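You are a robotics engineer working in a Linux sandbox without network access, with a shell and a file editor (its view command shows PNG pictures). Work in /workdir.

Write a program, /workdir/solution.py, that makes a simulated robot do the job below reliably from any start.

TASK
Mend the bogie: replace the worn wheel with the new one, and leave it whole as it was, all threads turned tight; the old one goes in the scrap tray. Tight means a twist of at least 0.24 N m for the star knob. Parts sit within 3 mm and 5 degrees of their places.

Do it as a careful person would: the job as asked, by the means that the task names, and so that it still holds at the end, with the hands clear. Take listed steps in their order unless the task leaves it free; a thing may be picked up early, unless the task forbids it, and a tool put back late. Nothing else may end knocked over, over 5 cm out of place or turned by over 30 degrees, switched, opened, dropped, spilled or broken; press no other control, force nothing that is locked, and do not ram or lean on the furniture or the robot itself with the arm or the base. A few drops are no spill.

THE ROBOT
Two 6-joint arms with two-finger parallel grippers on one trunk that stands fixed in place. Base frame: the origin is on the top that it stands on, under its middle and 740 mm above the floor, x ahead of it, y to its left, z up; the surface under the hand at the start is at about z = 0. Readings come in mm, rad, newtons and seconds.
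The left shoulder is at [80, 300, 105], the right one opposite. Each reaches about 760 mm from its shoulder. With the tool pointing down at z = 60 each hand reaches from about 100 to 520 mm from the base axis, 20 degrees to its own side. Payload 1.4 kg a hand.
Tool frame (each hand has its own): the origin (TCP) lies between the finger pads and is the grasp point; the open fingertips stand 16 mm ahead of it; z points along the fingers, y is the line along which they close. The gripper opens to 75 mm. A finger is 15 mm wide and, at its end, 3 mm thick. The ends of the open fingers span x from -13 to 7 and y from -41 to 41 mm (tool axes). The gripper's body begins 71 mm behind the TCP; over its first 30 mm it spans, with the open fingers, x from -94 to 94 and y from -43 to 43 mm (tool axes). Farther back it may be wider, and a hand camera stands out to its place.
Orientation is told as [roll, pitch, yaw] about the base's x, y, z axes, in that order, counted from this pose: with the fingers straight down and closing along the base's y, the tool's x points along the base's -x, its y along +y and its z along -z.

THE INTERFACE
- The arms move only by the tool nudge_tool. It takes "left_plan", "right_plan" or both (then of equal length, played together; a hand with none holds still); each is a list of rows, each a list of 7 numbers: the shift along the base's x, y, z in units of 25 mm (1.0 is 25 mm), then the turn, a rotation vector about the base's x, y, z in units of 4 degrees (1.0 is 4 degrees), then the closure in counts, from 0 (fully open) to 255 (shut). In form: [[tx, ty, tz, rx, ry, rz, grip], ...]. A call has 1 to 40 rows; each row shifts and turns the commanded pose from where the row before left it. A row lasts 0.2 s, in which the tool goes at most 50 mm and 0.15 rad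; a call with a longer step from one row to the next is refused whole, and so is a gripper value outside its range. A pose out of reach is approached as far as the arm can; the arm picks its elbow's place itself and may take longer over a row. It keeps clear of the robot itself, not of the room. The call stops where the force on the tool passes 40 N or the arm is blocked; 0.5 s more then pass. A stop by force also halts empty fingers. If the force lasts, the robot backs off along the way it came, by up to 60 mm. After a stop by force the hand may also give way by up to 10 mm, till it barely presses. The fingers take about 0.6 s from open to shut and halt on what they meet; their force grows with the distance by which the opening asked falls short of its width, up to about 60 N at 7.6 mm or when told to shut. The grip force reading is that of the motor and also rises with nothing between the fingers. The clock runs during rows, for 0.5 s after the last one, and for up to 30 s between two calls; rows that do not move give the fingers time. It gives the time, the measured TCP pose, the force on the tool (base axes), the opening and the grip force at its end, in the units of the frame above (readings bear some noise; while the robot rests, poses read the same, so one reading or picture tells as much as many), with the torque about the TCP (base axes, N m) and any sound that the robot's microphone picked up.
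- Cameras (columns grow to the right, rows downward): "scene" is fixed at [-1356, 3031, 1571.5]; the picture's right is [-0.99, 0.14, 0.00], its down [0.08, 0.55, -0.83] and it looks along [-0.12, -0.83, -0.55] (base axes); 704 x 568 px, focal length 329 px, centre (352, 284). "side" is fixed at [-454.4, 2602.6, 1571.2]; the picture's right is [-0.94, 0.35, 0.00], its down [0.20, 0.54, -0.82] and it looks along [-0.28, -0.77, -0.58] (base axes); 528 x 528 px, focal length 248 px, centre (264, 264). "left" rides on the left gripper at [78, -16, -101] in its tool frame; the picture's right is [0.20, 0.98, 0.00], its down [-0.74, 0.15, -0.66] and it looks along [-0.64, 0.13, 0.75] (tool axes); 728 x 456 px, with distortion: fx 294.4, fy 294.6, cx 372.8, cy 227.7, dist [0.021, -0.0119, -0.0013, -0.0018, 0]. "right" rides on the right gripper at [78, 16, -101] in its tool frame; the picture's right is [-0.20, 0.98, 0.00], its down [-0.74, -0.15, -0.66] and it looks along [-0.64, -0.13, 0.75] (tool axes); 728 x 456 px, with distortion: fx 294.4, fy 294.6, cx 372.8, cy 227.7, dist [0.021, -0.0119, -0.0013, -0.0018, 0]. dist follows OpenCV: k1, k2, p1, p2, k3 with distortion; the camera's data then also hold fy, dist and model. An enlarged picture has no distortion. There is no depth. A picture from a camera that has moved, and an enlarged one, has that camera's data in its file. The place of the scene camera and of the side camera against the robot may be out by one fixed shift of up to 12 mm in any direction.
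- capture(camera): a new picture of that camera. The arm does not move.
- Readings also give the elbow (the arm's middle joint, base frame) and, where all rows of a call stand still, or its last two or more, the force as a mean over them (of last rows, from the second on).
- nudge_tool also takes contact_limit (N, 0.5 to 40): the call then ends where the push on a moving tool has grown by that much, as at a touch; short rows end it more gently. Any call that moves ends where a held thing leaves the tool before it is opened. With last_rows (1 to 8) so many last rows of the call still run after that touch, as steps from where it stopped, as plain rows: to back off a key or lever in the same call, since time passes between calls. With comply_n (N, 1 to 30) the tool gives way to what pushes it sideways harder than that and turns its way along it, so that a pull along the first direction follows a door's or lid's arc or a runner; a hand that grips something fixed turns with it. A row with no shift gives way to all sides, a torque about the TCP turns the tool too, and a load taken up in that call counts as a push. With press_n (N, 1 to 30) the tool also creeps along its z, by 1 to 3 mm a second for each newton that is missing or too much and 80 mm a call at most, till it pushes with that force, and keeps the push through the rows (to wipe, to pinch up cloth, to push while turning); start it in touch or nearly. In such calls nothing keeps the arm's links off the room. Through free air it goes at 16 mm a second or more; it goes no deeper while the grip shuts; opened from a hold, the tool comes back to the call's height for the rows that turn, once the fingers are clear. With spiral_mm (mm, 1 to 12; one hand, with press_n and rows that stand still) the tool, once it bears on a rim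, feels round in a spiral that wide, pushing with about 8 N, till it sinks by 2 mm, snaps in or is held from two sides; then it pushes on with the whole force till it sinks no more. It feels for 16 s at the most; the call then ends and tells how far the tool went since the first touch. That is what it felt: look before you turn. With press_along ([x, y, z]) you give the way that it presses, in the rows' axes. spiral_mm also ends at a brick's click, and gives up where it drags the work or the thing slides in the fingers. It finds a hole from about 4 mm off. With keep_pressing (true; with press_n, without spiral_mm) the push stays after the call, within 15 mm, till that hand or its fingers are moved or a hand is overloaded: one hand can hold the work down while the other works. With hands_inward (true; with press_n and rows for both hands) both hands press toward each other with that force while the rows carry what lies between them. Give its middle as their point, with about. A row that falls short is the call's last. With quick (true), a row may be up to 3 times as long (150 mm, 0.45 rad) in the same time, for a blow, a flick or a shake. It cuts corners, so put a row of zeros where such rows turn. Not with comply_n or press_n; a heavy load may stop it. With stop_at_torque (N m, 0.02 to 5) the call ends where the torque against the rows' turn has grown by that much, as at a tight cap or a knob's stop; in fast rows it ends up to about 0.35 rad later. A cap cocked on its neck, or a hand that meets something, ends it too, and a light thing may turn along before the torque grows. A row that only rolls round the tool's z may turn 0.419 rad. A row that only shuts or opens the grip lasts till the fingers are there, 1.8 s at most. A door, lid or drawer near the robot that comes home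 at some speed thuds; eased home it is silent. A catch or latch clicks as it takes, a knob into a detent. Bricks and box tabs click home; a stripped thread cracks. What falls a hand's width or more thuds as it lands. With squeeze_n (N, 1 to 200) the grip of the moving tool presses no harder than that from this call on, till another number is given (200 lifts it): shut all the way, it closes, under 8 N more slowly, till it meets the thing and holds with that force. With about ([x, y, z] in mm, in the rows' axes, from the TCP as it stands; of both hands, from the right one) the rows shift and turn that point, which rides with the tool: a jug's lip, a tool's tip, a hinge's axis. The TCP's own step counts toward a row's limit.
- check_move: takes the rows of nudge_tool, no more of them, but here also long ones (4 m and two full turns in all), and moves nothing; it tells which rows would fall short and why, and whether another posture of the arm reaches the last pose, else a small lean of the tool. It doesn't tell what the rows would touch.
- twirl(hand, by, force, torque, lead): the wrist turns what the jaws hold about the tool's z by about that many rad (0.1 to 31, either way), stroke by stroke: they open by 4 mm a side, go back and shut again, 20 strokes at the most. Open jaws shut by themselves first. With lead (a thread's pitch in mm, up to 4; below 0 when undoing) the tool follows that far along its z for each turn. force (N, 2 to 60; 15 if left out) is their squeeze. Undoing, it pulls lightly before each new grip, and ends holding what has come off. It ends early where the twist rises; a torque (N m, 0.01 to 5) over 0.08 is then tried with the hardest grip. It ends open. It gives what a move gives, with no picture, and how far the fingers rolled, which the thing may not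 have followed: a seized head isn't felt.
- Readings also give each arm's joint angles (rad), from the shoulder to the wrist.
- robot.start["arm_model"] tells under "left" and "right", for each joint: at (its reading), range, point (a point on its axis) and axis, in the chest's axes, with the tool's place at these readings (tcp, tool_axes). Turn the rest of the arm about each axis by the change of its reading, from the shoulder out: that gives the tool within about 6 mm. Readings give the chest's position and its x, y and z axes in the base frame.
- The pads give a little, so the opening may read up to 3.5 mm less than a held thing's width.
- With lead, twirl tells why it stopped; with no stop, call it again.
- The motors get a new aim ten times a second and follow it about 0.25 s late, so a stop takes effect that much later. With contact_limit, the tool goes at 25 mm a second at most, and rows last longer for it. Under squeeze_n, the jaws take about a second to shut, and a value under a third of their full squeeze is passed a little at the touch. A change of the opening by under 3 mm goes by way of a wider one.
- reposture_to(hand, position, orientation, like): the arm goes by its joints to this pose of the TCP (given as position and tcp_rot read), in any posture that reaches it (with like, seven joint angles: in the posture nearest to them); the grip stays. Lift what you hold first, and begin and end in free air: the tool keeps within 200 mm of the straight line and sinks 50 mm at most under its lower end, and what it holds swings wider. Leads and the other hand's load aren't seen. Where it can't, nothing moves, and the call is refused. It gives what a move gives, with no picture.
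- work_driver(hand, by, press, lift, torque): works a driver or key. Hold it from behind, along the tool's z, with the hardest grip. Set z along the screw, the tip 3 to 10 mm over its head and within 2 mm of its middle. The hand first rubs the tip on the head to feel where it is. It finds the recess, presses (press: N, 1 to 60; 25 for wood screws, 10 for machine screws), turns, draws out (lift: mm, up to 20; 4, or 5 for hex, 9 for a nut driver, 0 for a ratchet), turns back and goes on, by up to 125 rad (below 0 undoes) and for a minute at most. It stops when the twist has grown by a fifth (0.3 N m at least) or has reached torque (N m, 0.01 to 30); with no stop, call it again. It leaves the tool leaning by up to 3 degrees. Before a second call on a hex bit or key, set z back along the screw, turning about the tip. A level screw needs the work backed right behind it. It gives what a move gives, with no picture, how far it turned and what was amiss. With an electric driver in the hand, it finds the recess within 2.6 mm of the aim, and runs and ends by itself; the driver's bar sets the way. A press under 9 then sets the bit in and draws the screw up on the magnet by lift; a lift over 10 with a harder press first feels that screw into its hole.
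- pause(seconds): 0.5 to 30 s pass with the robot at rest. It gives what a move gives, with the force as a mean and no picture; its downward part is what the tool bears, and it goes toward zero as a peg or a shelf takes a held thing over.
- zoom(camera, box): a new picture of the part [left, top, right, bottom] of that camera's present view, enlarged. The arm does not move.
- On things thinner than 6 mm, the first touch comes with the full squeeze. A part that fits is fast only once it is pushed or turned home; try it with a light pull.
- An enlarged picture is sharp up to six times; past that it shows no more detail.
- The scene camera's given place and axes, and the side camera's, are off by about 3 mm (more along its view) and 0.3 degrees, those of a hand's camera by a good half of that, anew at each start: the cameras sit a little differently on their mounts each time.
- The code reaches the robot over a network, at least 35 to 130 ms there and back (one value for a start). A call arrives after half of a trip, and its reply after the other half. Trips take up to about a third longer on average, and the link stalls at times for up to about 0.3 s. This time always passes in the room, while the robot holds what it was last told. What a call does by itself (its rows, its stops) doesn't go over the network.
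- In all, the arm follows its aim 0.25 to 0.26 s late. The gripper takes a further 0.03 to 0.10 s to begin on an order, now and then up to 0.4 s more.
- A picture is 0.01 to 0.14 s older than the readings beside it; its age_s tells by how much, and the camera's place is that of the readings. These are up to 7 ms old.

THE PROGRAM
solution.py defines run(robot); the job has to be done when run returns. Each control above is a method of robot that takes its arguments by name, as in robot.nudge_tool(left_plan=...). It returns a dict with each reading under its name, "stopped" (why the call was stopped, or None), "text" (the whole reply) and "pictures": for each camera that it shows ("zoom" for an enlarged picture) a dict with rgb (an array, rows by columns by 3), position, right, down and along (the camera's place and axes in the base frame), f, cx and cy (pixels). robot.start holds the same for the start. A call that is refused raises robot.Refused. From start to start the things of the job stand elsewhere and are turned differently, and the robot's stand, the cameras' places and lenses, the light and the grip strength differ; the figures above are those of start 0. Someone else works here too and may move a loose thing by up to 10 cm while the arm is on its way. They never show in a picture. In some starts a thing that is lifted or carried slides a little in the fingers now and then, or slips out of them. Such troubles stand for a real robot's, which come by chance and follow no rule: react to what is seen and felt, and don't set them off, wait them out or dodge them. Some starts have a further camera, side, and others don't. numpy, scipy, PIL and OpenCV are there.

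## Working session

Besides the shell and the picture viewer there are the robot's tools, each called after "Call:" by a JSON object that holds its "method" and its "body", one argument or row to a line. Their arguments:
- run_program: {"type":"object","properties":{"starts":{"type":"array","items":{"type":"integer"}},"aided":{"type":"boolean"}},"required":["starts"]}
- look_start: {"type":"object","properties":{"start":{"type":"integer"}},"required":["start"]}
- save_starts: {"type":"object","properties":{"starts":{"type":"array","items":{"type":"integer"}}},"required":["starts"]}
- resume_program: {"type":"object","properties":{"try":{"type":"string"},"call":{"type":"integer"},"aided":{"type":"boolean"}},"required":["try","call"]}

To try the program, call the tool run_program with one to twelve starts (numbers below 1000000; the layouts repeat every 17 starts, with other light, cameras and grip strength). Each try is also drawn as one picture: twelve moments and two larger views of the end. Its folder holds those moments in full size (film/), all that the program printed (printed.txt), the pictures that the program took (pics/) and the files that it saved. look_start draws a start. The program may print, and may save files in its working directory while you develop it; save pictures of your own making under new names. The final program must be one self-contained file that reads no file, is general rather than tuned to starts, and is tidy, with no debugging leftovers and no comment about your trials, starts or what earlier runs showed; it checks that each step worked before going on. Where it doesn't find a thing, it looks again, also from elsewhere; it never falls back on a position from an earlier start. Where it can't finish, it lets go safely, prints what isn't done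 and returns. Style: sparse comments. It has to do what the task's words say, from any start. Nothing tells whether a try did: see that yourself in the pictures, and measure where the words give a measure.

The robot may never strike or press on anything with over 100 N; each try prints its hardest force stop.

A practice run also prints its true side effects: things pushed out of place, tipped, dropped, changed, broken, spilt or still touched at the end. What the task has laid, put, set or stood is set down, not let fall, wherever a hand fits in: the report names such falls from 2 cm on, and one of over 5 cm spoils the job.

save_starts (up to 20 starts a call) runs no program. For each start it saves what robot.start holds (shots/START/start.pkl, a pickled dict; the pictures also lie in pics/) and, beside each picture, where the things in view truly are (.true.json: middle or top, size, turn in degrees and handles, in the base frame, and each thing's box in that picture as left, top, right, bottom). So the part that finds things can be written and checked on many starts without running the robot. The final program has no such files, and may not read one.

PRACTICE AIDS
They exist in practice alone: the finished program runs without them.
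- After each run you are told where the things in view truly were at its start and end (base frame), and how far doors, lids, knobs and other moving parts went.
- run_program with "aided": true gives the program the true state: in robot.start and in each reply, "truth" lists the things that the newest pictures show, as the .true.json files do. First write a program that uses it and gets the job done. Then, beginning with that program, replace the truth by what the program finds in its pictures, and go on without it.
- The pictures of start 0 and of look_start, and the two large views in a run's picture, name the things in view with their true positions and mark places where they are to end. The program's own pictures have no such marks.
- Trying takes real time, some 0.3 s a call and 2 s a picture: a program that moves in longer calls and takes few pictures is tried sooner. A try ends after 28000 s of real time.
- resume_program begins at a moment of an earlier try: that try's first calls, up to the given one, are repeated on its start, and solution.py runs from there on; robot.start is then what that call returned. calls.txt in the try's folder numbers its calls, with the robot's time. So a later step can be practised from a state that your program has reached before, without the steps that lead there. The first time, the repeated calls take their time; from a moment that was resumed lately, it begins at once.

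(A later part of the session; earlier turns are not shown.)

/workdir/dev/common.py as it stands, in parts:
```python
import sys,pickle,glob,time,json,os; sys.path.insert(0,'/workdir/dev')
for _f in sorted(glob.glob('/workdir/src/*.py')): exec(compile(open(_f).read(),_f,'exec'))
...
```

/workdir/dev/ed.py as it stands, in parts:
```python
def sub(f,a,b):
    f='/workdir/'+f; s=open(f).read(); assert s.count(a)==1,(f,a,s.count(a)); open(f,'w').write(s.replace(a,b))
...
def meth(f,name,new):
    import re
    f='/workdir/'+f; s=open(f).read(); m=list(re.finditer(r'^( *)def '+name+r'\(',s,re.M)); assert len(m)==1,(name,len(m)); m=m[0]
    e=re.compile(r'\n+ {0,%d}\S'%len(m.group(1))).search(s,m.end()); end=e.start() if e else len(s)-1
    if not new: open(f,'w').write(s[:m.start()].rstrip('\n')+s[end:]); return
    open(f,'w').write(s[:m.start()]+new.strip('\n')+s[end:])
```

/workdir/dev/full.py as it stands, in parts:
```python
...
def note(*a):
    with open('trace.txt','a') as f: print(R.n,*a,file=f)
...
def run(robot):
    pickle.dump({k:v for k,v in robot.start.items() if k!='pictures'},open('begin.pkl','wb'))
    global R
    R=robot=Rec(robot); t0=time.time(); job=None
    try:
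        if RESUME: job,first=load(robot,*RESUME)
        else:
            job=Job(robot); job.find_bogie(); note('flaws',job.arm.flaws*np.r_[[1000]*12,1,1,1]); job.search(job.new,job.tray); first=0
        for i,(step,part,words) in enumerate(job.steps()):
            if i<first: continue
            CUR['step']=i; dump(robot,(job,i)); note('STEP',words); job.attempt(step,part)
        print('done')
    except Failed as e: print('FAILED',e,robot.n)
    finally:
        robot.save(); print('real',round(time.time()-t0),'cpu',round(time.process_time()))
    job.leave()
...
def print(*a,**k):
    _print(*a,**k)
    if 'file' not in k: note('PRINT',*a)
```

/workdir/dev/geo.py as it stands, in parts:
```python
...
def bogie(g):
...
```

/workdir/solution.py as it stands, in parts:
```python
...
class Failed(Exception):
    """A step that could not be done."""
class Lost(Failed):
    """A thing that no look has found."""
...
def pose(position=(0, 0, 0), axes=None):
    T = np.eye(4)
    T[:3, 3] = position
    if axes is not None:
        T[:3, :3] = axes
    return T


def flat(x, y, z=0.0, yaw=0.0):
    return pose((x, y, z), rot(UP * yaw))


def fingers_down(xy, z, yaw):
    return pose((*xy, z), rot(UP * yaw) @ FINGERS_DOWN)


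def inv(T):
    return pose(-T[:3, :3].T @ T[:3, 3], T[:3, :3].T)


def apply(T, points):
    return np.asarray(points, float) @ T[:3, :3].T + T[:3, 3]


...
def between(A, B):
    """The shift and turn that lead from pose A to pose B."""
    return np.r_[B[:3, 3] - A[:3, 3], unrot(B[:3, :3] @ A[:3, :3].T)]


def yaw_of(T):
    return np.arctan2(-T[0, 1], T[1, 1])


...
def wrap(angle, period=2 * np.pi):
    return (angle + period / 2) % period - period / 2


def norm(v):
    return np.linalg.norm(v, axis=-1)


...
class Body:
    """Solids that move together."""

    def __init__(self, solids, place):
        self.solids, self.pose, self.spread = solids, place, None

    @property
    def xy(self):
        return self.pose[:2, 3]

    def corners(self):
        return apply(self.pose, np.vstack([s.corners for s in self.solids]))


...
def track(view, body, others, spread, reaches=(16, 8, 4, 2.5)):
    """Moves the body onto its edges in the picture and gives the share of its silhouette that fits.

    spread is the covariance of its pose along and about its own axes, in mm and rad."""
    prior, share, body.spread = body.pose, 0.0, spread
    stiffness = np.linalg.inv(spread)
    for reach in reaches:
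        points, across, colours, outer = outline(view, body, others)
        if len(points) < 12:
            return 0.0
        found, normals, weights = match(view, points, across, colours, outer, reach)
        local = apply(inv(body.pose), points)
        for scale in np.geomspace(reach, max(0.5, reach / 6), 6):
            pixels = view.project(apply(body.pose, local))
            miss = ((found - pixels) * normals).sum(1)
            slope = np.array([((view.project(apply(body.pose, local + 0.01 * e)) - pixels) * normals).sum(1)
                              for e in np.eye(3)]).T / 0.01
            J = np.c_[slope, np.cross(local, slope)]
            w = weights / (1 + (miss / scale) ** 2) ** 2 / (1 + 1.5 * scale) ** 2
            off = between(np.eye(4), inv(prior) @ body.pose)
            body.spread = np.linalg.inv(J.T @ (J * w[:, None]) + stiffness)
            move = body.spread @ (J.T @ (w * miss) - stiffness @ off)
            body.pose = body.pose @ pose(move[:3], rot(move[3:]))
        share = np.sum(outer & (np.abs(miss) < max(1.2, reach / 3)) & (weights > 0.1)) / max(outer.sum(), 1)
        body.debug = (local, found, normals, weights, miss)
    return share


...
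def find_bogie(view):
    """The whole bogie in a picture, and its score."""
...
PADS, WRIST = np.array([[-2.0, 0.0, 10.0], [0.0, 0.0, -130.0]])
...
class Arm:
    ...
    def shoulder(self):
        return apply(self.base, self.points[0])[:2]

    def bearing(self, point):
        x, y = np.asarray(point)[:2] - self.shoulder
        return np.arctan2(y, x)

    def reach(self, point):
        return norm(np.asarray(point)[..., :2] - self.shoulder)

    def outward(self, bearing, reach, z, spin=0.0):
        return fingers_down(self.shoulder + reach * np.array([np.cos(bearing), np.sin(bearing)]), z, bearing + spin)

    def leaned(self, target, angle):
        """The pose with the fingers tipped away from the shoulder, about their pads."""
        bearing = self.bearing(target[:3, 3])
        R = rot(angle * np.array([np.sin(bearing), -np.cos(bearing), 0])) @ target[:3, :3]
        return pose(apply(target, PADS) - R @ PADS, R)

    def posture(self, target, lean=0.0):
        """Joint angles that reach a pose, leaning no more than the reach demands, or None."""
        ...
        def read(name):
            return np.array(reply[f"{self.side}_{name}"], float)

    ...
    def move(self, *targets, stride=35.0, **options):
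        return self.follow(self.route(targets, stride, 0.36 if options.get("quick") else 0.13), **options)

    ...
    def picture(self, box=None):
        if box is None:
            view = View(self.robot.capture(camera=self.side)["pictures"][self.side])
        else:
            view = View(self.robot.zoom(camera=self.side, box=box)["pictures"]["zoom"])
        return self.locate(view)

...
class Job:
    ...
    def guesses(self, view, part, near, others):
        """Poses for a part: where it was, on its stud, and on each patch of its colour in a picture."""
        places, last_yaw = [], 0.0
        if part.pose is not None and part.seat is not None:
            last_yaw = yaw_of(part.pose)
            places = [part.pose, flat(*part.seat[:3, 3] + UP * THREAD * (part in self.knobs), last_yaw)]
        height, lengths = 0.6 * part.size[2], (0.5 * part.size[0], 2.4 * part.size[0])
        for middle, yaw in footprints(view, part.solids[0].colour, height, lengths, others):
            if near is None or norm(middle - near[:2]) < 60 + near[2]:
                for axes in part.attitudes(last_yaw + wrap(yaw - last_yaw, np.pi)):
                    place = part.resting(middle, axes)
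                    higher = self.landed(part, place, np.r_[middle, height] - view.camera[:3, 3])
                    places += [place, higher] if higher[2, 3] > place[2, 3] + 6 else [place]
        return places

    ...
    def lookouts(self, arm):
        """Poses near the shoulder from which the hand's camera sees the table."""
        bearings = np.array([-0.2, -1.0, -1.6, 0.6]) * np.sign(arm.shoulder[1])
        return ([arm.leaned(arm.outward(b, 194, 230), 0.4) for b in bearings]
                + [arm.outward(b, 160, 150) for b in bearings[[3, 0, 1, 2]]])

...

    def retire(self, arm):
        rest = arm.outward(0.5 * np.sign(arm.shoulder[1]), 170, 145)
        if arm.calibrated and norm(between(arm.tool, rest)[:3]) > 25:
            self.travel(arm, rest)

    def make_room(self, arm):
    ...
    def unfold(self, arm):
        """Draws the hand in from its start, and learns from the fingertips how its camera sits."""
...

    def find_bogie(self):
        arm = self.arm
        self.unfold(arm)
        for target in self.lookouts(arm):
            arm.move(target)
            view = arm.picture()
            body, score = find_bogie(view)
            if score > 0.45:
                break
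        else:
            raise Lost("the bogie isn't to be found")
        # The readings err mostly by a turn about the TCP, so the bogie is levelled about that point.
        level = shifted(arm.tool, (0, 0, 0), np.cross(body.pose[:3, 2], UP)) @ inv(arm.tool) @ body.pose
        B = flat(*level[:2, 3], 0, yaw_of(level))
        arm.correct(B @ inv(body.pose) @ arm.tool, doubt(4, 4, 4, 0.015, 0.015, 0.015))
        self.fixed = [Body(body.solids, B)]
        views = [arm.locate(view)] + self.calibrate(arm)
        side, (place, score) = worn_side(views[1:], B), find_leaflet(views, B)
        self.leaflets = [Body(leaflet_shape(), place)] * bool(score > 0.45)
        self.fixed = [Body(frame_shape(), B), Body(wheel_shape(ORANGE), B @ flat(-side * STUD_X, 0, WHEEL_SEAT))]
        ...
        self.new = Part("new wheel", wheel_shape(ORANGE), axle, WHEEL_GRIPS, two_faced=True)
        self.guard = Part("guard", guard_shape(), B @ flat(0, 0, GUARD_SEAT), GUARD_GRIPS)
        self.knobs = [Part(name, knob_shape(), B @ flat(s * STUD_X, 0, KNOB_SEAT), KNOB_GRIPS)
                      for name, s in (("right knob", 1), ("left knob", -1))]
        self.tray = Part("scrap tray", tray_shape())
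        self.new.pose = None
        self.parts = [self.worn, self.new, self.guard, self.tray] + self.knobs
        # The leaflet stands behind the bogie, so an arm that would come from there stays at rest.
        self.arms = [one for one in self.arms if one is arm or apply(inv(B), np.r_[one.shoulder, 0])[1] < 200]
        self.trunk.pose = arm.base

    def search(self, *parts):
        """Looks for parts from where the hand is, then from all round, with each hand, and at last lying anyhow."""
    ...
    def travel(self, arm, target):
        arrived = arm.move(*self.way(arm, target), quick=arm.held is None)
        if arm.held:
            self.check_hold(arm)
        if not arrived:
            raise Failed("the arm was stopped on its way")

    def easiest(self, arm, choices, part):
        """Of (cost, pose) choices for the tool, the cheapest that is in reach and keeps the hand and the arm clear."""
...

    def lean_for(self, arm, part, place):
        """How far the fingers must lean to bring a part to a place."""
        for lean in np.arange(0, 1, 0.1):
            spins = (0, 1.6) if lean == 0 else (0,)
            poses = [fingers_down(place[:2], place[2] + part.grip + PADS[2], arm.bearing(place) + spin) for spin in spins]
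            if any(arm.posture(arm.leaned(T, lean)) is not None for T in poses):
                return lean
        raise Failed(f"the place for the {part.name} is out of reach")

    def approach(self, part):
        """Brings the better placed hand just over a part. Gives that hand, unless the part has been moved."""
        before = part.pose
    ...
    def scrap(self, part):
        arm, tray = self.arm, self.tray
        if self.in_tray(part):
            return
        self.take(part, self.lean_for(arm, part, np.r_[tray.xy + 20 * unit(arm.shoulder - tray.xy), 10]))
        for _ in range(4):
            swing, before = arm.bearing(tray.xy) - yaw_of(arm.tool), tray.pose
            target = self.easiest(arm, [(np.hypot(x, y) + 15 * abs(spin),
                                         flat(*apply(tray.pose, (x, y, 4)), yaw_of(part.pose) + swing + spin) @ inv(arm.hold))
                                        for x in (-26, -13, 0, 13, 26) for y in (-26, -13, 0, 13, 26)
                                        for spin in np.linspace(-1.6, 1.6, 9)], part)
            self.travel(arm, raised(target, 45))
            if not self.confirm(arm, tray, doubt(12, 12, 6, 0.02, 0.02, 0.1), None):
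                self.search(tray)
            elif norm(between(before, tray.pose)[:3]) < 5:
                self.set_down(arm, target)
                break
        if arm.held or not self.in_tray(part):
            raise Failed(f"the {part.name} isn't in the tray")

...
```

Call:
{"method": "run_program", "body": {
  "starts": [55,57,59,64,66,79,81,82,83,85,86,88],
  "aided": true
}}

```text
start 55: the program ran to its end; ended at 821 s after 332 calls; force stops 0; side effects: none; picture: runs/035_start55/film.png
truly, at the start (base frame, mm): wheel middle [430.0, 199.0, 13.0], turned 34.0 degrees; scrap tray top [309.0, 430.0, 4.0], turned -90.0 degrees; scrap tray middle [309.0, 430.0, 18.0], turned -90.0 degrees; leaflet middle [638.0, 241.0, 133.0], turned -83.0 degrees
truly, at the end (base frame, mm): wheel middle [309.0, 198.0, 38.0], turned -90.0 degrees; wheel middle [309.0, 102.0, 38.0], turned 28.0 degrees; wheel guard middle [309.0, 150.0, 65.0], turned -90.0 degrees; star knob middle [309.0, 198.0, 70.0], turned -96.0 degrees; star knob middle [309.0, 102.0, 70.0], turned -60.0 degrees; worn wheel middle [310.0, 432.0, 17.0], turned -43.0 degrees; scrap tray middle [309.0, 430.0, 18.0], turned -90.0 degrees
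DROPPED right knob 206 [258.  81.  69.] 0
Trying again: the right knob isn't in the fingers.
DROPPED right knob 222 [256.  87.  69.] 0
Trying again: the right knob isn't in the fingers.
done
real 1295 cpu 139

start 57: the program ran to its end; ended at 821 s after 326 calls; force stops 0; side effects: none; picture: runs/035_start57/film.png
truly, at the start (base frame, mm): scrap tray top [309.0, 430.0, 4.0], turned -90.0 degrees; leaflet middle [575.0, 214.0, 133.0], turned -80.0 degrees; scrap tray middle [309.0, 430.0, 18.0], turned -90.0 degrees
truly, at the end (base frame, mm): wheel middle [309.0, 198.0, 38.0], turned -90.0 degrees; wheel middle [309.0, 102.0, 38.0], turned 83.0 degrees; wheel guard middle [309.0, 150.0, 65.0], turned -91.0 degrees; star knob middle [309.0, 198.0, 70.0], turned -96.0 degrees; star knob middle [309.0, 102.0, 70.0], turned -113.0 degrees; worn wheel middle [309.0, 430.0, 17.0], turned -40.0 degrees; scrap tray middle [309.0, 430.0, 18.0], turned -90.0 degrees; leaflet middle [575.0, 214.0, 133.0], turned -80.0 degrees
DROPPED right knob 46 [224.  82.  41.] 0
Trying again: the right knob isn't in the fingers.
DROPPED guard 174 [248.  60.  90.] 0
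Trying again: the guard isn't in the fingers.
done
real 1284 cpu 118

start 59: the program ran to its end; ended at 784 s after 328 calls; force stops 0; side effects: none; picture: runs/035_start59/film.png
truly, at the start (base frame, mm): wheel middle [394.0, 169.0, 38.0], turned -135.0 degrees; wheel middle [61.0, -140.0, 13.0], turned -81.0 degrees; wheel guard middle [360.0, 135.0, 65.0], turned -135.0 degrees; star knob middle [394.0, 169.0, 70.0], turned -135.0 degrees; scrap tray top [558.0, 333.0, 4.0], turned -135.0 degrees; scrap tray middle [558.0, 333.0, 18.0], turned -135.0 degrees; leaflet middle [638.0, 0.0, 133.0], turned -147.0 degrees
truly, at the end (base frame, mm): wheel middle [394.0, 169.0, 38.0], turned -135.0 degrees; wheel middle [326.0, 101.0, 38.0], turned -63.0 degrees; wheel guard middle [360.0, 135.0, 65.0], turned -136.0 degrees; star knob middle [394.0, 169.0, 70.0], turned -157.0 degrees; star knob middle [326.0, 101.0, 70.0], turned -121.0 degrees; worn wheel middle [558.0, 333.0, 17.0], turned -4.0 degrees; scrap tray middle [558.0, 333.0, 18.0], turned -135.0 degrees
DROPPED new wheel 144 [232.  29.  41.] 0
Trying again: the new wheel isn't in the fingers.
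DROPPED new wheel 161 [267.  60.  58.] 0
Trying again: the new wheel isn't in the fingers.
done
real 1209 cpu 87

start 64: the program ran to its end; ended at 878 s after 363 calls; force stops 0; side effects: none; picture: runs/035_start64/film.png
truly, at the start (base frame, mm): leaflet middle [494.0, 202.0, 133.0], turned -83.0 degrees; scrap tray middle [209.0, 430.0, 18.0], turned -90.0 degrees
truly, at the end (base frame, mm): wheel middle [209.0, 198.0, 38.0], turned -90.0 degrees; wheel middle [209.0, 102.0, 38.0], turned -120.0 degrees; wheel guard middle [209.0, 150.0, 65.0], turned -90.0 degrees; star knob middle [209.0, 198.0, 70.0], turned 52.0 degrees; star knob middle [209.0, 102.0, 70.0], turned -151.0 degrees; worn wheel middle [208.0, 429.0, 17.0], turned -35.0 degrees; scrap tray top [209.0, 430.0, 4.0], turned -90.0 degrees; scrap tray middle [209.0, 430.0, 18.0], turned -90.0 degrees; leaflet middle [494.0, 202.0, 133.0], turned -83.0 degrees
DROPPED new wheel 140 [157.  13.  42.] 0
Trying again: the new wheel isn't in the fingers.
DROPPED left knob 252 [199.  73.  90.] 0
Trying again: the left knob isn't in the fingers.
done
real 1334 cpu 109

start 66: the program ran to its end; ended at 815 s after 321 calls; force stops 0; side effects: none; picture: runs/035_start66/film.png
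truly, at the start (base frame, mm): scrap tray top [309.0, 480.0, 4.0], turned -90.0 degrees; leaflet middle [570.0, 230.0, 133.0], turned -101.0 degrees; scrap tray middle [309.0, 480.0, 18.0], turned -90.0 degrees
truly, at the end (base frame, mm): wheel middle [309.0, 248.0, 38.0], turned -90.0 degrees; wheel middle [309.0, 152.0, 38.0], turned -120.0 degrees; wheel guard middle [309.0, 200.0, 65.0], turned -91.0 degrees; star knob middle [309.0, 248.0, 70.0], turned -54.0 degrees; star knob middle [309.0, 152.0, 70.0], turned 117.0 degrees; worn wheel middle [307.0, 482.0, 17.0], turned -27.0 degrees; scrap tray top [309.0, 480.0, 4.0], turned -90.0 degrees; scrap tray middle [309.0, 480.0, 18.0], turned -90.0 degrees; leaflet middle [570.0, 230.0, 133.0], turned -101.0 degrees
DROPPED right knob 177 [230. 120.  43.] 0
Trying again: the right knob isn't in the fingers.
DROPPED right knob 194 [305. 155.  89.] 0
Trying again: the right knob isn't in the fingers.
done
real 1313 cpu 141

start 79: the program ran to its end; ended at 726 s after 305 calls; force stops 0; side effects: none; picture: runs/035_start79/film.png
truly, at the start (base frame, mm): wheel middle [309.0, 298.0, 38.0], turned -90.0 degrees; wheel guard middle [309.0, 250.0, 65.0], turned -90.0 degrees; star knob middle [309.0, 298.0, 70.0], turned -90.0 degrees; leaflet middle [570.0, 316.0, 133.0], turned -103.0 degrees; scrap tray middle [309.0, 530.0, 18.0], turned -90.0 degrees
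truly, at the end (base frame, mm): wheel middle [309.0, 298.0, 38.0], turned -90.0 degrees; wheel guard middle [309.0, 250.0, 65.0], turned -90.0 degrees; star knob middle [309.0, 298.0, 70.0], turned -48.0 degrees; worn wheel middle [314.0, 529.0, 17.0], turned -25.0 degrees; scrap tray middle [309.0, 530.0, 18.0], turned -90.0 degrees; leaflet middle [570.0, 316.0, 133.0], turned -103.0 degrees
DROPPED right knob 44 [251. 103.  44.] 0
Trying again: the right knob isn't in the fingers.
  [102] stopped in row 9 (left hand): the held thing left the tool
Trying again: the worn wheel isn't in the fingers.
done
real 1183 cpu 90

start 81: the program ran to its end; ended at 774 s after 324 calls; force stops 0; side effects: none; picture: runs/035_start81/film.png
truly, at the start (base frame, mm): wheel middle [209.0, 198.0, 38.0], turned -90.0 degrees; wheel middle [128.0, 7.0, 13.0], turned -158.0 degrees; wheel guard middle [209.0, 150.0, 65.0], turned -90.0 degrees; star knob middle [209.0, 198.0, 70.0], turned -90.0 degrees; star knob middle [209.0, 102.0, 70.0], turned -90.0 degrees; worn wheel middle [209.0, 102.0, 38.0], turned -90.0 degrees; scrap tray top [209.0, 430.0, 4.0], turned -90.0 degrees; leaflet middle [494.0, 202.0, 133.0], turned -83.0 degrees; scrap tray middle [209.0, 430.0, 18.0], turned -90.0 degrees
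truly, at the end (base frame, mm): wheel middle [209.0, 198.0, 38.0], turned -90.0 degrees; wheel middle [209.0, 102.0, 38.0], turned -121.0 degrees; wheel guard middle [209.0, 150.0, 65.0], turned -91.0 degrees; star knob middle [209.0, 198.0, 70.0], turned -29.0 degrees; star knob middle [209.0, 102.0, 70.0], turned -104.0 degrees; worn wheel middle [208.0, 429.0, 17.0], turned 87.0 degrees; scrap tray top [209.0, 430.0, 4.0], turned -90.0 degrees; scrap tray middle [209.0, 430.0, 18.0], turned -90.0 degrees; leaflet middle [494.0, 202.0, 133.0], turned -83.0 degrees
DROPPED right knob 64 [129. 102.  40.] 0
Trying again: the right knob isn't in the fingers.
DROPPED worn wheel 127 [234. 367.  58.] 0
Trying again: the worn wheel isn't in the fingers.
done
real 1218 cpu 86

start 82: the program ran to its end; ended at 969 s after 485 calls; force stops 0; side effects: none; picture: runs/035_start82/film.png
truly, at the start (base frame, mm): wheel middle [309.0, 298.0, 38.0], turned -90.0 degrees; wheel guard middle [309.0, 250.0, 65.0], turned -90.0 degrees; star knob middle [309.0, 298.0, 70.0], turned -90.0 degrees; scrap tray top [309.0, 530.0, 4.0], turned -90.0 degrees; leaflet middle [577.0, 147.0, 133.0], turned -74.0 degrees; scrap tray middle [309.0, 530.0, 18.0], turned -90.0 degrees
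truly, at the end (base frame, mm): wheel middle [309.0, 298.0, 38.0], turned -90.0 degrees; wheel middle [309.0, 202.0, 38.0], turned -119.0 degrees; wheel guard middle [309.0, 250.0, 65.0], turned -91.0 degrees; star knob middle [309.0, 298.0, 70.0], turned 124.0 degrees; star knob middle [309.0, 202.0, 70.0], turned -71.0 degrees; worn wheel middle [308.0, 533.0, 17.0], turned -29.0 degrees; scrap tray top [309.0, 530.0, 4.0], turned -90.0 degrees; scrap tray middle [309.0, 530.0, 18.0], turned -90.0 degrees
DROPPED guard 142 [215. 146.  43.] 0
Trying again: the guard isn't in the fingers.
Trying again: the fingers don't get round the guard.
DROPPED left knob 316 [314. 301.  87.] 0
Trying again: the left knob isn't in the fingers.
Trying again: the leaflet is in the way.
done
real 1539 cpu 217

start 83: the program ran to its end; ended at 716 s after 291 calls; force stops 0; side effects: none; picture: runs/035_start83/film.png
truly, at the start (base frame, mm): wheel middle [309.0, 248.0, 38.0], turned -90.0 degrees; scrap tray top [309.0, 480.0, 4.0], turned -90.0 degrees; leaflet middle [570.0, 230.0, 133.0], turned -101.0 degrees; scrap tray middle [309.0, 480.0, 18.0], turned -90.0 degrees
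truly, at the end (base frame, mm): wheel middle [309.0, 248.0, 38.0], turned -90.0 degrees; wheel middle [309.0, 152.0, 38.0], turned -122.0 degrees; wheel guard middle [308.0, 200.0, 65.0], turned -90.0 degrees; star knob middle [309.0, 248.0, 70.0], turned -53.0 degrees; star knob middle [309.0, 152.0, 70.0], turned -143.0 degrees; worn wheel middle [307.0, 481.0, 17.0], turned -27.0 degrees; scrap tray top [309.0, 480.0, 4.0], turned -90.0 degrees; scrap tray middle [309.0, 480.0, 18.0], turned -90.0 degrees; leaflet middle [570.0, 230.0, 133.0], turned -101.0 degrees
DROPPED guard 88 [190. 102.  42.] 0
Trying again: the guard isn't in the fingers.
DROPPED guard 151 [241. 170.  48.] 0
Trying again: the guard isn't in the fingers.
done
real 1153 cpu 77

start 85: the program ran to its end; ended at 931 s after 386 calls; force stops 0; side effects: none; picture: runs/035_start85/film.png
truly, at the start (base frame, mm): leaflet middle [536.0, 202.0, 133.0], turned -93.0 degrees; scrap tray middle [259.0, 480.0, 18.0], turned -90.0 degrees
truly, at the end (base frame, mm): wheel middle [259.0, 248.0, 38.0], turned -90.0 degrees; wheel middle [259.0, 152.0, 38.0], turned 66.0 degrees; wheel guard middle [259.0, 200.0, 65.0], turned 89.0 degrees; star knob middle [259.0, 248.0, 70.0], turned -78.0 degrees; star knob middle [259.0, 152.0, 70.0], turned 51.0 degrees; scrap tray middle [259.0, 480.0, 18.0], turned -90.0 degrees; leaflet middle [536.0, 202.0, 133.0], turned -93.0 degrees
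DROPPED right knob 60 [211. 138.  73.] 0
Trying again: the right knob isn't in the fingers.
  [154] stopped in row 15 (left hand): the held thing left the tool
Trying again: the guard isn't in the fingers.
DROPPED guard 217 [159. -18.  41.] 0
Trying again: the guard isn't in the fingers.
done
real 1536 cpu 189

start 86: the simulator could not run this start; take another

start 88: the program ran to its end; ended at 811 s after 338 calls; force stops 0; side effects: none; picture: runs/035_start88/film.png
truly, at the start (base frame, mm): scrap tray middle [309.0, 430.0, 18.0], turned -90.0 degrees; leaflet middle [579.0, 105.0, 133.0], turned -83.0 degrees
truly, at the end (base frame, mm): wheel middle [309.0, 198.0, 38.0], turned -90.0 degrees; wheel middle [309.0, 102.0, 38.0], turned -13.0 degrees; wheel guard middle [309.0, 150.0, 65.0], turned -90.0 degrees; star knob middle [309.0, 198.0, 70.0], turned -54.0 degrees; star knob middle [309.0, 102.0, 70.0], turned -16.0 degrees; worn wheel middle [309.0, 431.0, 17.0], turned -42.0 degrees; scrap tray top [309.0, 430.0, 4.0], turned -90.0 degrees; scrap tray middle [309.0, 430.0, 18.0], turned -90.0 degrees
DROPPED left knob 78 [253. 195.  51.] 0
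Trying again: the left knob isn't in the fingers.
DROPPED new wheel 135 [149. -51.  43.] 0
Trying again: the new wheel isn't in the fingers.
done
real 1291 cpu 115
```

```bash
cd /workdir; grep -n "guard\|PRINT\|STEP" runs/035_start85/trace.txt | cut -c1-200 | sed -n 1,70p
```

```text
18:32 STEP take off the right knob
33:60 PRINT DROPPED right knob 60 [211. 138.  73.] 0
34:60 PRINT Trying again: the right knob isn't in the fingers.
67:113 STEP take off the left knob
87:144 STEP take off the guard
89:147   confirm guard True (0.94, 0.99, 1) [256.3 200.5  51.8] yaw -92.8 tilt 0.1 [([259.0, 200.0, 65.0], -90.0, 0)]
91:152   confirm guard True (0.92, 0.98, 1) [257.8 199.6  87.8] yaw -92.8 tilt 0.5 [([261.0, 199.0, 101.0], -90.0, 1)]
92:154 PRINT   [154] stopped in row 15 (left hand): the held thing left the tool
93:154 PRINT Trying again: the guard isn't in the fingers.
95:156   find guard False (0.3, 0.49, 25) [233.3  99.5  48.3] yaw -140.9 tilt 0.5 [] 109
97:158   find guard True (0.71, 0.9, 27) [210.  149.3  13.3] yaw 90.1 tilt 90.5 [([203.0, 147.0, 13.0], -92.0, 90)] 113
99:161   find guard True (0.81, 0.97, 18) [210.1 149.5  13.1] yaw -91.9 tilt 90.5 [([203.0, 147.0, 13.0], -92.0, 90)] 117
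101:164   confirm guard True (0.69, 0.9, 1) [210.1 149.7  13.3] yaw -22.5 tilt 90.1 [([203.0, 147.0, 13.0], -92.0, 90)]
105:173   confirm guard True (0.55, 0.85, 1) [212.  148.8  39.8] yaw -121.6 tilt 90.1 [([205.0, 146.0, 39.0], -92.0, 90)]
107:176   confirm guard True (0.55, 0.82, 1) [193.7  19.4  16.3] yaw 148.7 tilt 45.5 [([203.0, 9.0, 24.0], -28.0, 46)]
109:179   confirm guard False (0.0, 0.0, 1) [193.9  16.1   9.8] yaw 148.9 tilt 42.9 [([193.0, -11.0, 13.0], -30.0, 90)]
111:182   find guard True (0.72, 1.0, 11) [185.9   3.4  14.1] yaw -140.7 tilt 89.7 [([193.0, -11.0, 13.0], -30.0, 90)] 125
113:185   confirm guard True (0.81, 0.99, 1) [185.8   5.6  15.3] yaw 164.6 tilt 89.8 [([193.0, -11.0, 13.0], -30.0, 90)]
117:193   confirm guard True (0.85, 1.0, 1) [185.1   3.1  22.8] yaw 167.1 tilt 89.6 [([194.0, -11.0, 20.0], -30.0, 90)]
119:196   confirm guard True (0.57, 0.8, 1) [137.2  55.1  14.7] yaw 179.9 tilt 37.3 [([149.0, 42.0, 24.0], 3.0, 38)]
121:199   confirm guard True (0.2, 0.27, 1) [138.5  42.2   9.7] yaw 178.4 tilt 34.6 [([151.0, 36.0, 13.0], 2.0, 0)]
123:202   find guard False (0.41, 0.63, 11) [138.5  42.2   9.7] yaw 178.4 tilt 34.6 [([151.0, 36.0, 13.0], 2.0, 0)] 133
125:205   find guard True (0.63, 0.83, 11) [139.3  42.3   1.9] yaw 179.4 tilt 5.9 [([151.0, 36.0, 13.0], 2.0, 0)] 136
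127:208   confirm guard True (0.75, 0.92, 1) [137.7  41.6   1.4] yaw 179.3 tilt 4.4 [([151.0, 36.0, 13.0], 2.0, 0)]
129:213   confirm guard True (0.85, 0.98, 1) [139.1  40.5  13.6] yaw 179.4 tilt 0.9 [([151.0, 35.0, 25.0], 2.0, 0)]
130:217 PRINT DROPPED guard 217 [159. -18.  41.] 0
131:217 PRINT Trying again: the guard isn't in the fingers.
133:219   find guard False (0.4, 0.69, 10) [158.6 -17.7   0.2] yaw 179.1 tilt 0.5 [([161.0, 9.0, 13.0], 2.0, 0)] 142
135:221   find guard False (0.4, 0.83, 20) [158.6 -17.7   0.2] yaw 179.1 tilt 0.5 [([161.0, 9.0, 13.0], 2.0, 0)] 146
137:223   find guard False (0.0, 0.0, 0) [158.6 -17.7   0.2] yaw 179.1 tilt 0.5 [([161.0, 9.0, 13.0], 2.0, 0)] 146
139:225   find guard True (0.92, 0.99, 20) [147.8  14.3   0.1] yaw 179.6 tilt 0.6 [([161.0, 9.0, 13.0], 2.0, 0)] 149
141:228   find guard True (0.4, 0.61, 10) [146.7  14.1   1.5] yaw 179.4 tilt 0.7 [([161.0, 9.0, 13.0], 2.0, 0)] 152
142:228 STEP put the worn wheel in the scrap tray
153:244 STEP fit the new wheel
172:267 STEP fit the guard
174:270   confirm guard True (0.79, 0.99, 1) [146.7  14.1   1.5] yaw 179.7 tilt 0.6 [([161.0, 9.0, 13.0], 2.0, 0)]
176:275   confirm guard True (0.83, 0.98, 1) [146.4  12.6  14.6] yaw 180.0 tilt 1.0 [([160.0, 8.0, 26.0], 2.0, 0)]
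178:279   confirm guard True (0.92, 0.98, 1) [256.8 200.3  79.2] yaw -92.6 tilt 0.8 [([259.0, 201.0, 92.0], 90.0, 1)]
180:280   confirm guard True (0.91, 0.97, 1) [256.5 200.3  78.3] yaw -92.6 tilt 0.8 [([259.0, 201.0, 92.0], 90.0, 1)]
184:284   confirm guard True (0.94, 0.99, 1) [256.3 200.7  51.8] yaw -93.4 tilt 0.1 [([259.0, 200.0, 65.0], 89.0, 0)]
185:284 STEP fit the left knob
200:305 STEP fit the right knob
217:327 STEP screw the right knob tight
232:356 STEP screw the left knob tight
247:385 PRINT done
248:385 PRINT real 1536 cpu 189
```

```bash
cd /workdir && awk '$1>=140 && $1<=400' runs/035_start82/trace.txt | grep -v " look " | cut -c1-200 | sed -n 1,100p
```

```text
142 PRINT DROPPED guard 142 [215. 146.  43.] 0
142 PRINT Trying again: the guard isn't in the fingers.
144   find guard False (0.44, 0.74, 10) [215.4 145.7  16.2] yaw -72.1 tilt 0.2 [] 42
146   find guard False (0.0, 0.0, 0) [215.4 145.7  16.2] yaw -72.1 tilt 0.2 [] 43
148   find guard False (0.0, 0.0, 0) [215.4 145.7  16.2] yaw -72.1 tilt 0.2 [] 44
150   find guard True (0.52, 1.0, 10) [180.5 111.   16.6] yaw -64.3 tilt 14.1 [([184.0, 107.0, 13.0], -63.0, 0)] 46
153   find guard True (0.64, 1.0, 11) [179.6 113.3   3. ] yaw -64.7 tilt 0.6 [([184.0, 107.0, 13.0], -63.0, 0)] 48
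156   confirm guard False (0.0, 0.0, 1) [179.6 113.3   3. ] yaw -64.7 tilt 0.6 []
157   find guard True (0.0, 0.0, 0) [105.8 173.6   0.9] yaw -66.3 tilt 0.8 [([115.0, 151.0, 13.0], -64.0, 0)] 50
194   confirm guard True (0.61, 0.93, 1) [104.6 174.9   3.3] yaw -66.2 tilt 0.6 [([115.0, 151.0, 13.0], -64.0, 0)]
234   confirm guard True (0.49, 0.88, 1) [104.1 175.7  12.4] yaw -66.3 tilt 1.0 [([114.0, 152.0, 23.0], -65.0, 1)]
237   confirm guard True (0.39, 0.69, 1) [197.4  11.7  10.1] yaw -66.2 tilt 1.0 [([214.0, -9.0, 21.0], -65.0, 6)]
240   confirm guard True (0.59, 0.93, 1) [195.6  17.3   4.6] yaw -66.3 tilt 0.5 [([212.0, -4.0, 13.0], -65.0, 0)]
243   confirm guard True (0.38, 0.49, 1) [194.5  25.2   0.9] yaw -66.2 tilt 1.0 [([212.0, -4.0, 13.0], -65.0, 0)]
249   settle True 1 [-0.2  1.5 -2.4  0.2  0.2  0.1]
254   settle True 3 [ 0.9  0.1 -2.4  0.1  0.   0.2]
255 PRINT Trying again: the fingers don't get round the guard.
257   find guard True (0.87, 0.97, 10) [206.4  -5.8   2.6] yaw -66.4 tilt 2.9 [([213.0, -10.0, 13.0], -64.0, 0)] 67
260   find guard True (0.61, 1.0, 10) [204.   -3.9   5.4] yaw -66.3 tilt 2.5 [([213.0, -10.0, 13.0], -64.0, 0)] 69
263   confirm guard True (0.89, 0.99, 1) [205.5  -6.1   2.8] yaw -66.1 tilt 0.5 [([213.0, -10.0, 13.0], -64.0, 0)]
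268   confirm guard True (0.7, 0.88, 1) [206.8  -6.9  10.6] yaw -65.7 tilt 0.7 [([213.0, -10.0, 21.0], -65.0, 1)]
271   confirm guard True (0.89, 0.99, 1) [197.8  25.    8.1] yaw -156.3 tilt 1.7 [([205.0, 21.0, 19.0], -155.0, 2)]
274   confirm guard True (0.92, 0.99, 1) [201.8  16.4   2.9] yaw -156.0 tilt 1.5 [([207.0, 16.0, 13.0], -155.0, 0)]
277   confirm guard True (0.85, 0.99, 1) [199.4  19.6   2.2] yaw -156.0 tilt 1.2 [([207.0, 16.0, 13.0], -155.0, 0)]
282   confirm guard True (0.88, 0.99, 1) [199.6  19.2  13.4] yaw -156.2 tilt 0.9 [([207.0, 16.0, 24.0], -154.0, 0)]
286   confirm guard True (0.9, 0.98, 1) [313.3 252.9  79.8] yaw -91.5 tilt 1.1 [([312.0, 250.0, 93.0], -90.0, 0)]
292   confirm guard True (0.87, 0.95, 1) [311.5 251.8  79.8] yaw -91.4 tilt 1.0 [([310.0, 250.0, 93.0], -90.0, 0)]
294   confirm guard True (0.82, 0.89, 1) [310.  252.6  80. ] yaw -91.2 tilt 1.5 [([308.0, 251.0, 93.0], -90.0, 0)]
294   line_up 8 [-0.2 -0.1  3.5  1.4 -0.4  0.3]
300   confirm guard True (0.84, 0.91, 1) [311.2 253.2  80.5] yaw -91.2 tilt 0.2 [([310.0, 251.0, 94.0], -90.0, 1)]
300   line_up 4 [ 0.7  0.1  4.  -0.2  0.1  0.1]
301   eased 17 [ 0.1  0.3 -6.9  0.2  2.7  0.5] [-1.2 -0.8 -1.7]
304   confirm guard True (0.81, 0.9, 1) [310.4 252.8  51.3] yaw -92.0 tilt 0.6 [([309.0, 250.0, 65.0], -90.0, 0)]
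304 STEP fit the left knob
307   confirm left knob True (0.66, 0.84, 3) [226.6 372.3   0.7] yaw -30.6 tilt 1.6 [([223.0, 367.0, 9.0], -29.0, 0)]
312   confirm left knob True (0.74, 1.0, 1) [228.2 372.9  14.6] yaw -29.4 tilt 1.2 [([223.0, 366.0, 24.0], -28.0, 1)]
316 PRINT DROPPED left knob 316 [314. 301.  87.] 0
316 PRINT Trying again: the left knob isn't in the fingers.
318   find left knob False (0.27, 0.5, 3) [313.9 301.   60.1] yaw -39.0 tilt 0.4 [] 97
320   find left knob True (0.39, 0.6, 3) [405.9 382.3   0.1] yaw 1.4 tilt 0.2 [([402.0, 383.0, 9.0], -176.0, 0)] 143
323   find left knob True (0.29, 0.85, 3) [407.6 383.2   0.1] yaw -59.1 tilt 0.1 [([402.0, 383.0, 9.0], -176.0, 0)] 151
326   confirm left knob True (0.7, 0.87, 3) [406.7 382.9  -0.6] yaw -57.5 tilt 0.1 [([402.0, 383.0, 9.0], -176.0, 0)]
331   confirm left knob True (0.69, 0.94, 1) [408.1 381.5  13.6] yaw -56.4 tilt 1.7 [([402.0, 381.0, 23.0], -175.0, 0)]
332 PRINT Trying again: the leaflet is in the way.
334   confirm left knob True (0.69, 0.93, 1) [406.2 381.   15.2] yaw -56.4 tilt 2.1 [([400.0, 380.0, 25.0], -175.0, 1)]
337   confirm left knob True (0.65, 0.85, 1) [258.9 409.4  14.5] yaw -87.2 tilt 2.0 [([253.0, 405.0, 23.0], 154.0, 2)]
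340   confirm left knob True (0.73, 0.93, 3) [259.9 410.   -0.1] yaw -87.7 tilt 1.8 [([253.0, 405.0, 9.0], 154.0, 0)]
342   find left knob True (0.35, 0.48, 3) [258.5 409.6   0.6] yaw -147.6 tilt 0.2 [([253.0, 405.0, 9.0], 154.0, 0)] 196
345   find left knob True (0.28, 0.41, 3) [257.9 409.5   0.1] yaw 152.0 tilt 0.3 [([253.0, 405.0, 9.0], 154.0, 0)] 200
348   confirm left knob True (0.74, 0.94, 3) [259.9 409.9   0.2] yaw 152.2 tilt 1.3 [([253.0, 405.0, 9.0], 154.0, 0)]
353   confirm left knob True (0.69, 0.91, 1) [257.7 410.2  14.9] yaw 152.2 tilt 2.2 [([252.0, 404.0, 24.0], 154.0, 1)]
357   confirm left knob True (0.72, 0.82, 1) [312.8 300.5  81.6] yaw 155.2 tilt 1.0 [([310.0, 298.0, 90.0], 156.0, 2)]
370   confirm left knob True (0.7, 0.79, 1) [312.1 300.4  82.1] yaw 155.2 tilt 1.1 [([310.0, 298.0, 91.0], 156.0, 1)]
370   line_up 13 [ 0.6 -0.3  5.6  0.8  0.7  0.8]
371   eased 16 [-0.9 -0.2 -7.3  0.9  4.   0.7] [-2.6  3.6  0.8]
374   confirm left knob True (0.77, 0.9, 3) [311.5 300.9  68.6] yaw 154.3 tilt 1.5 [([309.0, 298.0, 78.0], 155.0, 0)]
374 STEP fit the right knob
377   confirm right knob True (0.65, 0.83, 3) [228.3 163.    1.4] yaw -88.1 tilt 0.6 [([231.0, 158.0, 9.0], -86.0, 0)]
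382   confirm right knob True (0.56, 0.76, 1) [229.6 162.5  15. ] yaw -87.7 tilt 0.6 [([231.0, 159.0, 23.0], -86.0, 1)]
386   confirm right knob True (0.68, 0.77, 1) [310.9 203.9  80. ] yaw -41.9 tilt 1.2 [([311.0, 201.0, 89.0], -40.0, 1)]
389   confirm right knob True (0.7, 0.79, 1) [309.8 204.5  80. ] yaw -41.7 tilt 1.5 [([310.0, 202.0, 89.0], -40.0, 1)]
391   confirm right knob True (0.72, 0.81, 1) [309.1 205.   79.9] yaw -41.2 tilt 1.3 [([309.0, 202.0, 89.0], -40.0, 1)]
391   line_up 5 [0.3 0.3 3.4 1.1 0.6 0.1]
392   eased 8 [ 0.   0.5 -6.6  1.9  2.7  0.1] [-0.7 -0.8  0.6]
395   confirm right knob True (0.72, 0.87, 3) [309.  204.6  68.5] yaw -42.2 tilt 1.1 [([309.0, 202.0, 78.0], -40.0, 0)]
395 STEP screw the right knob tight
397   confirm right knob True (0.7, 0.87, 3) [308.9 204.7  68.8] yaw -41.9 tilt 1.5 [([309.0, 202.0, 78.0], -40.0, 0)]
399 turn True 722.2 over 6.0 spin -1.99 [-1.3 -1.4 -0.6 -0.8 -0.4 -0. ] [ 1.6 -1.   1.9] 0.07 32.0 [([309.0, 202.0, 77.0], 89.0, 0)]
```

```bash
cd /workdir && cat dev/ed.py; awk 'length>120 {print FILENAME":"FNR": "$0}' src/*.py; grep -n "#" src/*.py | grep -v "\-\-\-\-" | wc -l; grep -c '"""' src/*.py
```

```text
def sub(f,a,b):
    f='/workdir/'+f; s=open(f).read(); assert s.count(a)==1,(f,a,s.count(a)); open(f,'w').write(s.replace(a,b))
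A,V,S,D,J='src/a_base.py','src/b_vision.py','src/c_shapes.py','src/d_arm.py','src/e_job.py'
def meth(f,name,new):
    import re
    f='/workdir/'+f; s=open(f).read(); m=list(re.finditer(r'^( *)def '+name+r'\(',s,re.M)); assert len(m)==1,(name,len(m)); m=m[0]
    e=re.compile(r'\n+ {0,%d}\S'%len(m.group(1))).search(s,m.end()); end=e.start() if e else len(s)-1
    if not new: open(f,'w').write(s[:m.start()].rstrip('\n')+s[end:]); return
    open(f,'w').write(s[:m.start()]+new.strip('\n')+s[end:])
src/b_vision.py:164:     """The body's visible edge points, their outward normals, the colours either side, and which lie on its silhouette."""
src/c_shapes.py:177:     points = [(x, y, z) for x, z in [(x, -71) for x in range(-94, 12, 15)] + [(40, -90), (70, -90), (96, -84), (112, -102)]
src/e_job.py:373:                         cost += 80 * abs(wrap(yaw_of(part.seat) + turn - np.pi / 2 - self.arm.bearing(part.seat[:3, 3])))
src/e_job.py:381:             poses = [fingers_down(place[:2], place[2] + part.grip + PADS[2], arm.bearing(place) + spin) for spin in spins]
src/e_job.py:486:             costs += 2.5 * np.abs(reach - np.clip(reach, 200 if part.round else 250, 340)) + 20 * np.maximum(0, 185 - reach)
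src/e_job.py:618:                                          flat(*apply(tray.pose, (x, y, 4)), yaw_of(part.pose) + swing + spin) @ inv(arm.hold))
13
src/a_base.py:4
src/b_vision.py:10
src/c_shapes.py:12
src/d_arm.py:17
src/e_job.py:41grep: warning: stray \ before -
grep: warning: stray \ before -
grep: warning: stray \ before -
```

```bash
cd /workdir && cat > /tmp/e1.py <<'EOF'
import sys; sys.path.insert(0,'/workdir/dev')
from ed import *
sub(V,'''    """The body's visible edge points, their outward normals, the colours either side, and which lie on its silhouette."""''',
 '''    """The body's visible edge points, their outward normals, the colours either side, and which are outermost."""''')
sub(V,"        body.debug = (local, found, normals, weights, miss)\n","")
sub(S,'''    points = [(x, y, z) for x, z in [(x, -71) for x in range(-94, 12, 15)] + [(40, -90), (70, -90), (96, -84), (112, -102)]
              for y in range(-42, 43, 14)]
''','''    underside = [(x, -71) for x in range(-94, 12, 15)] + [(40, -90), (70, -90), (96, -84), (112, -102)]
    points = [(x, y, z) for x, z in underside for y in range(-42, 43, 14)]
''')
sub(J,'''                        cost += 80 * abs(wrap(yaw_of(part.seat) + turn - np.pi / 2 - self.arm.bearing(part.seat[:3, 3])))
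''','''                        spin_at_seat = yaw_of(part.seat) + turn - np.pi / 2 - self.arm.bearing(part.seat[:3, 3])
                        cost += 80 * abs(wrap(spin_at_seat))
''')
meth(J,'lean_for','''
    def lean_for(self, arm, part, place):
        """How far the fingers must lean to bring a part to a place."""
        height = place[2] + part.grip + PADS[2]
        for lean in np.arange(0, 1, 0.1):
            spins = (0, 1.6) if lean == 0 else (0,)
            poses = [fingers_down(place[:2], height, arm.bearing(place) + spin) for spin in spins]
            if any(arm.posture(arm.leaned(T, lean)) is not None for T in poses):
                return lean
        raise Failed(f"the place for the {part.name} is out of reach")
''')
sub(J,'''            costs += 2.5 * np.abs(reach - np.clip(reach, 200 if part.round else 250, 340)) + 20 * np.maximum(0, 185 - reach)
''','''            costs += 2.5 * np.abs(reach - np.clip(reach, 200 if part.round else 250, 340))
            costs += 20 * np.maximum(0, 185 - reach)
''')
sub(J,'''            swing, before = arm.bearing(tray.xy) - yaw_of(arm.tool), tray.pose
            target = self.easiest(arm, [(np.hypot(x, y) + 15 * abs(spin),
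                                         flat(*apply(tray.pose, (x, y, 4)), yaw_of(part.pose) + swing + spin) @ inv(arm.hold))
                                        for x in (-26, -13, 0, 13, 26) for y in (-26, -13, 0, 13, 26)
                                        for spin in np.linspace(-1.6, 1.6, 9)], part)
''','''            yaw, before = yaw_of(part.pose) + arm.bearing(tray.xy) - yaw_of(arm.tool), tray.pose
            choices = [(np.hypot(x, y) + 15 * abs(spin), flat(*apply(tray.pose, (x, y, 4)), yaw + spin) @ inv(arm.hold))
                       for x, y in product(range(-26, 27, 13), repeat=2) for spin in np.linspace(-1.6, 1.6, 9)]
            target = self.easiest(arm, choices, part)
''')
sub(J,"            last_yaw = yaw_of(part.pose)\n","            last_yaw = np.arctan2(part.pose[1, 0], part.pose[0, 0])\n")
# either arm may do the work
sub(D,'''    def leaned(self, target, angle):''','''    @property
    def parked(self):
        return self.outward(0.5 * np.sign(self.shoulder[1]), 170, 145)

    def leaned(self, target, angle):''')
meth(J,'retire','''
    def retire(self, arm):
        if arm.calibrated and norm(between(arm.tool, arm.parked)[:3]) > 25:
            self.travel(arm, arm.parked)
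''')
sub(J,'''    def find_bogie(self):
        arm = self.arm
        self.unfold(arm)
        for target in self.lookouts(arm):
            arm.move(target)
            view = arm.picture()
            body, score = find_bogie(view)
            if score > 0.45:
                break
        else:
            raise Lost("the bogie isn't to be found")
''','''    def first_sight(self):
        """Looks round till the arm nearest to the bogie sees it. Gives that arm, its picture and the bogie."""
        for arm in self.arms:
            self.unfold(arm)
            for target in self.lookouts(arm):
                arm.move(target)
                view = arm.picture()
                body, score = find_bogie(view)
                if score > 0.45 and all(arm.reach(body.xy) < other.reach(body.xy) + 50 for other in self.arms):
                    return arm, view, body
            arm.move(arm.parked)
        raise Lost("the bogie isn't to be found")

    def survey(self):
        """Finds the bogie and the things round it."""
        arm, view, body = self.first_sight()
''')
sub(J,'''        self.arms = [one for one in self.arms if one is arm or apply(inv(B), np.r_[one.shoulder, 0])[1] < 200]
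        self.trunk.pose = arm.base
''','''        helpers = [one for one in self.arms if one is not arm and apply(inv(B), np.r_[one.shoulder, 0])[1] < 200]
        self.arm, self.arms, self.trunk.pose = arm, [arm] + helpers, arm.base
        self.search(self.new, self.tray)
''')
sub(J,'''        job.find_bogie()
        steps = job.steps()
        job.search(job.new, job.tray)
''','''        job.survey()
        steps = job.steps()
''')
sub('dev/full.py',"job=Job(robot); job.find_bogie(); note('flaws',job.arm.flaws*np.r_[[1000]*12,1,1,1]); job.search(job.new,job.tray); first=0","job=Job(robot); job.survey(); note('flaws',job.arm.flaws*np.r_[[1000]*12,1,1,1]); first=0")
EOF
python3 /tmp/e1.py && cat > dev/mk.sh <<'EOF'
#!/bin/bash
cd /workdir; if [ -z "$1" ]; then cat src/*.py > solution.py; else cat src/*.py dev/harness.py "$@" | sed 's/^\(        share = np.sum(outer.*\)$/\1; body.debug = (local, found, normals, weights, miss)/' > solution.py; fi; python3 -m py_compile solution.py && rm -rf __pycache__
EOF
dev/mk.sh; awk 'length>120 {print FILENAME":"FNR": "$0}' solution.py; wc solution.py
cat > /tmp/unused.py <<'EOF'
import ast,re,collections
s=open('/workdir/solution.py').read(); t=ast.parse(s)
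words=collections.Counter()
for n in ast.walk(t):
    if isinstance(n,ast.Name) and isinstance(n.ctx,ast.Load): words[n.id]+=1
    if isinstance(n,ast.Attribute) and isinstance(n.ctx,ast.Load): words[n.attr]+=1
for n in ast.walk(t):
    if isinstance(n,(ast.FunctionDef,ast.ClassDef)) and not words[n.name] and not n.name.startswith('__'): print('unused def',n.name)
    if isinstance(n,ast.Attribute) and isinstance(n.ctx,ast.Store) and not words[n.attr]: print('unused attr',n.attr,n.lineno)
    if isinstance(n,ast.Name) and isinstance(n.ctx,ast.Store) and not words[n.id] and n.id!='_': print('unused name',n.id,n.lineno)
    if isinstance(n,ast.alias) and not words[(n.asname or n.name)]: print('unused import',n.name)
    if isinstance(n,ast.FunctionDef):
        loads={m.id for m in ast.walk(n) if isinstance(m,ast.Name) and isinstance(m.ctx,ast.Load)}
        for m in ast.walk(n):
            if isinstance(m,ast.Name) and isinstance(m.ctx,ast.Store) and m.id not in loads and m.id!='_': print('unused local',n.name,m.id)
        for a in n.args.args:
            if a.arg not in loads: print('unused arg',n.name,a.arg)
EOF
python3 /tmp/unused.py; grep -n -B3 -A3 "^# ------" solution.py | grep -v '^[0-9]*-    ' | head -70
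```

```text
 1542  9452 77158 solution.py
unused def run
unused arg lookouts self
unused arg unfold self
unused arg lean_for self
unused arg stances self
unused attr force 667
88-def doubt(*spreads):
90-
91:# ---------------------------------------------------------------- pictures
92-
93-MAT, GREY, BLACK, YELLOW, ORANGE, BROWN, BRASS, RED = range(8)
94-# The colours that a tone may stand for, and the mean and spread of its log(r/g), log(b/g) and log brightness,
--
169-
170-
171:# ---------------------------------------------------------------- shapes
172-
173-class Solid:
--
236-
237-
238:# ---------------------------------------------------------------- matching shapes to pictures
239-
240-def cast(bodies, eye, rays, shrunk=False):
--
335-
336-
337:# ---------------------------------------------------------------- the things of the job
338-# Each has its origin under its middle. The bogie's x runs through the studs, its y toward the back wall.
339-
340-STUD_X, STUD_TOP = 48.0, 76.5
--
529-
530-
531:# ---------------------------------------------------------------- the arms
532-
533-JOINTS = [0, 1, 3, 4, 5, 6]
534-MARGINS = np.array([[0.04, 0.04, 0.5, 0.04, 0.04, 0.14], [-0.04, -0.04, -0.04, -0.07, -0.04, -0.14]])
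--
786-
787:# ---------------------------------------------------------------- the job
788-
789-NEAR_FINGERS, FINGERTIPS = [130, 0, 610, 300], [250, 130, 490, 280]
790-PITCH, THREAD, MOST_TURN, MOST_TRIES = 1.25, 7.5, 20 * np.pi, 9
```

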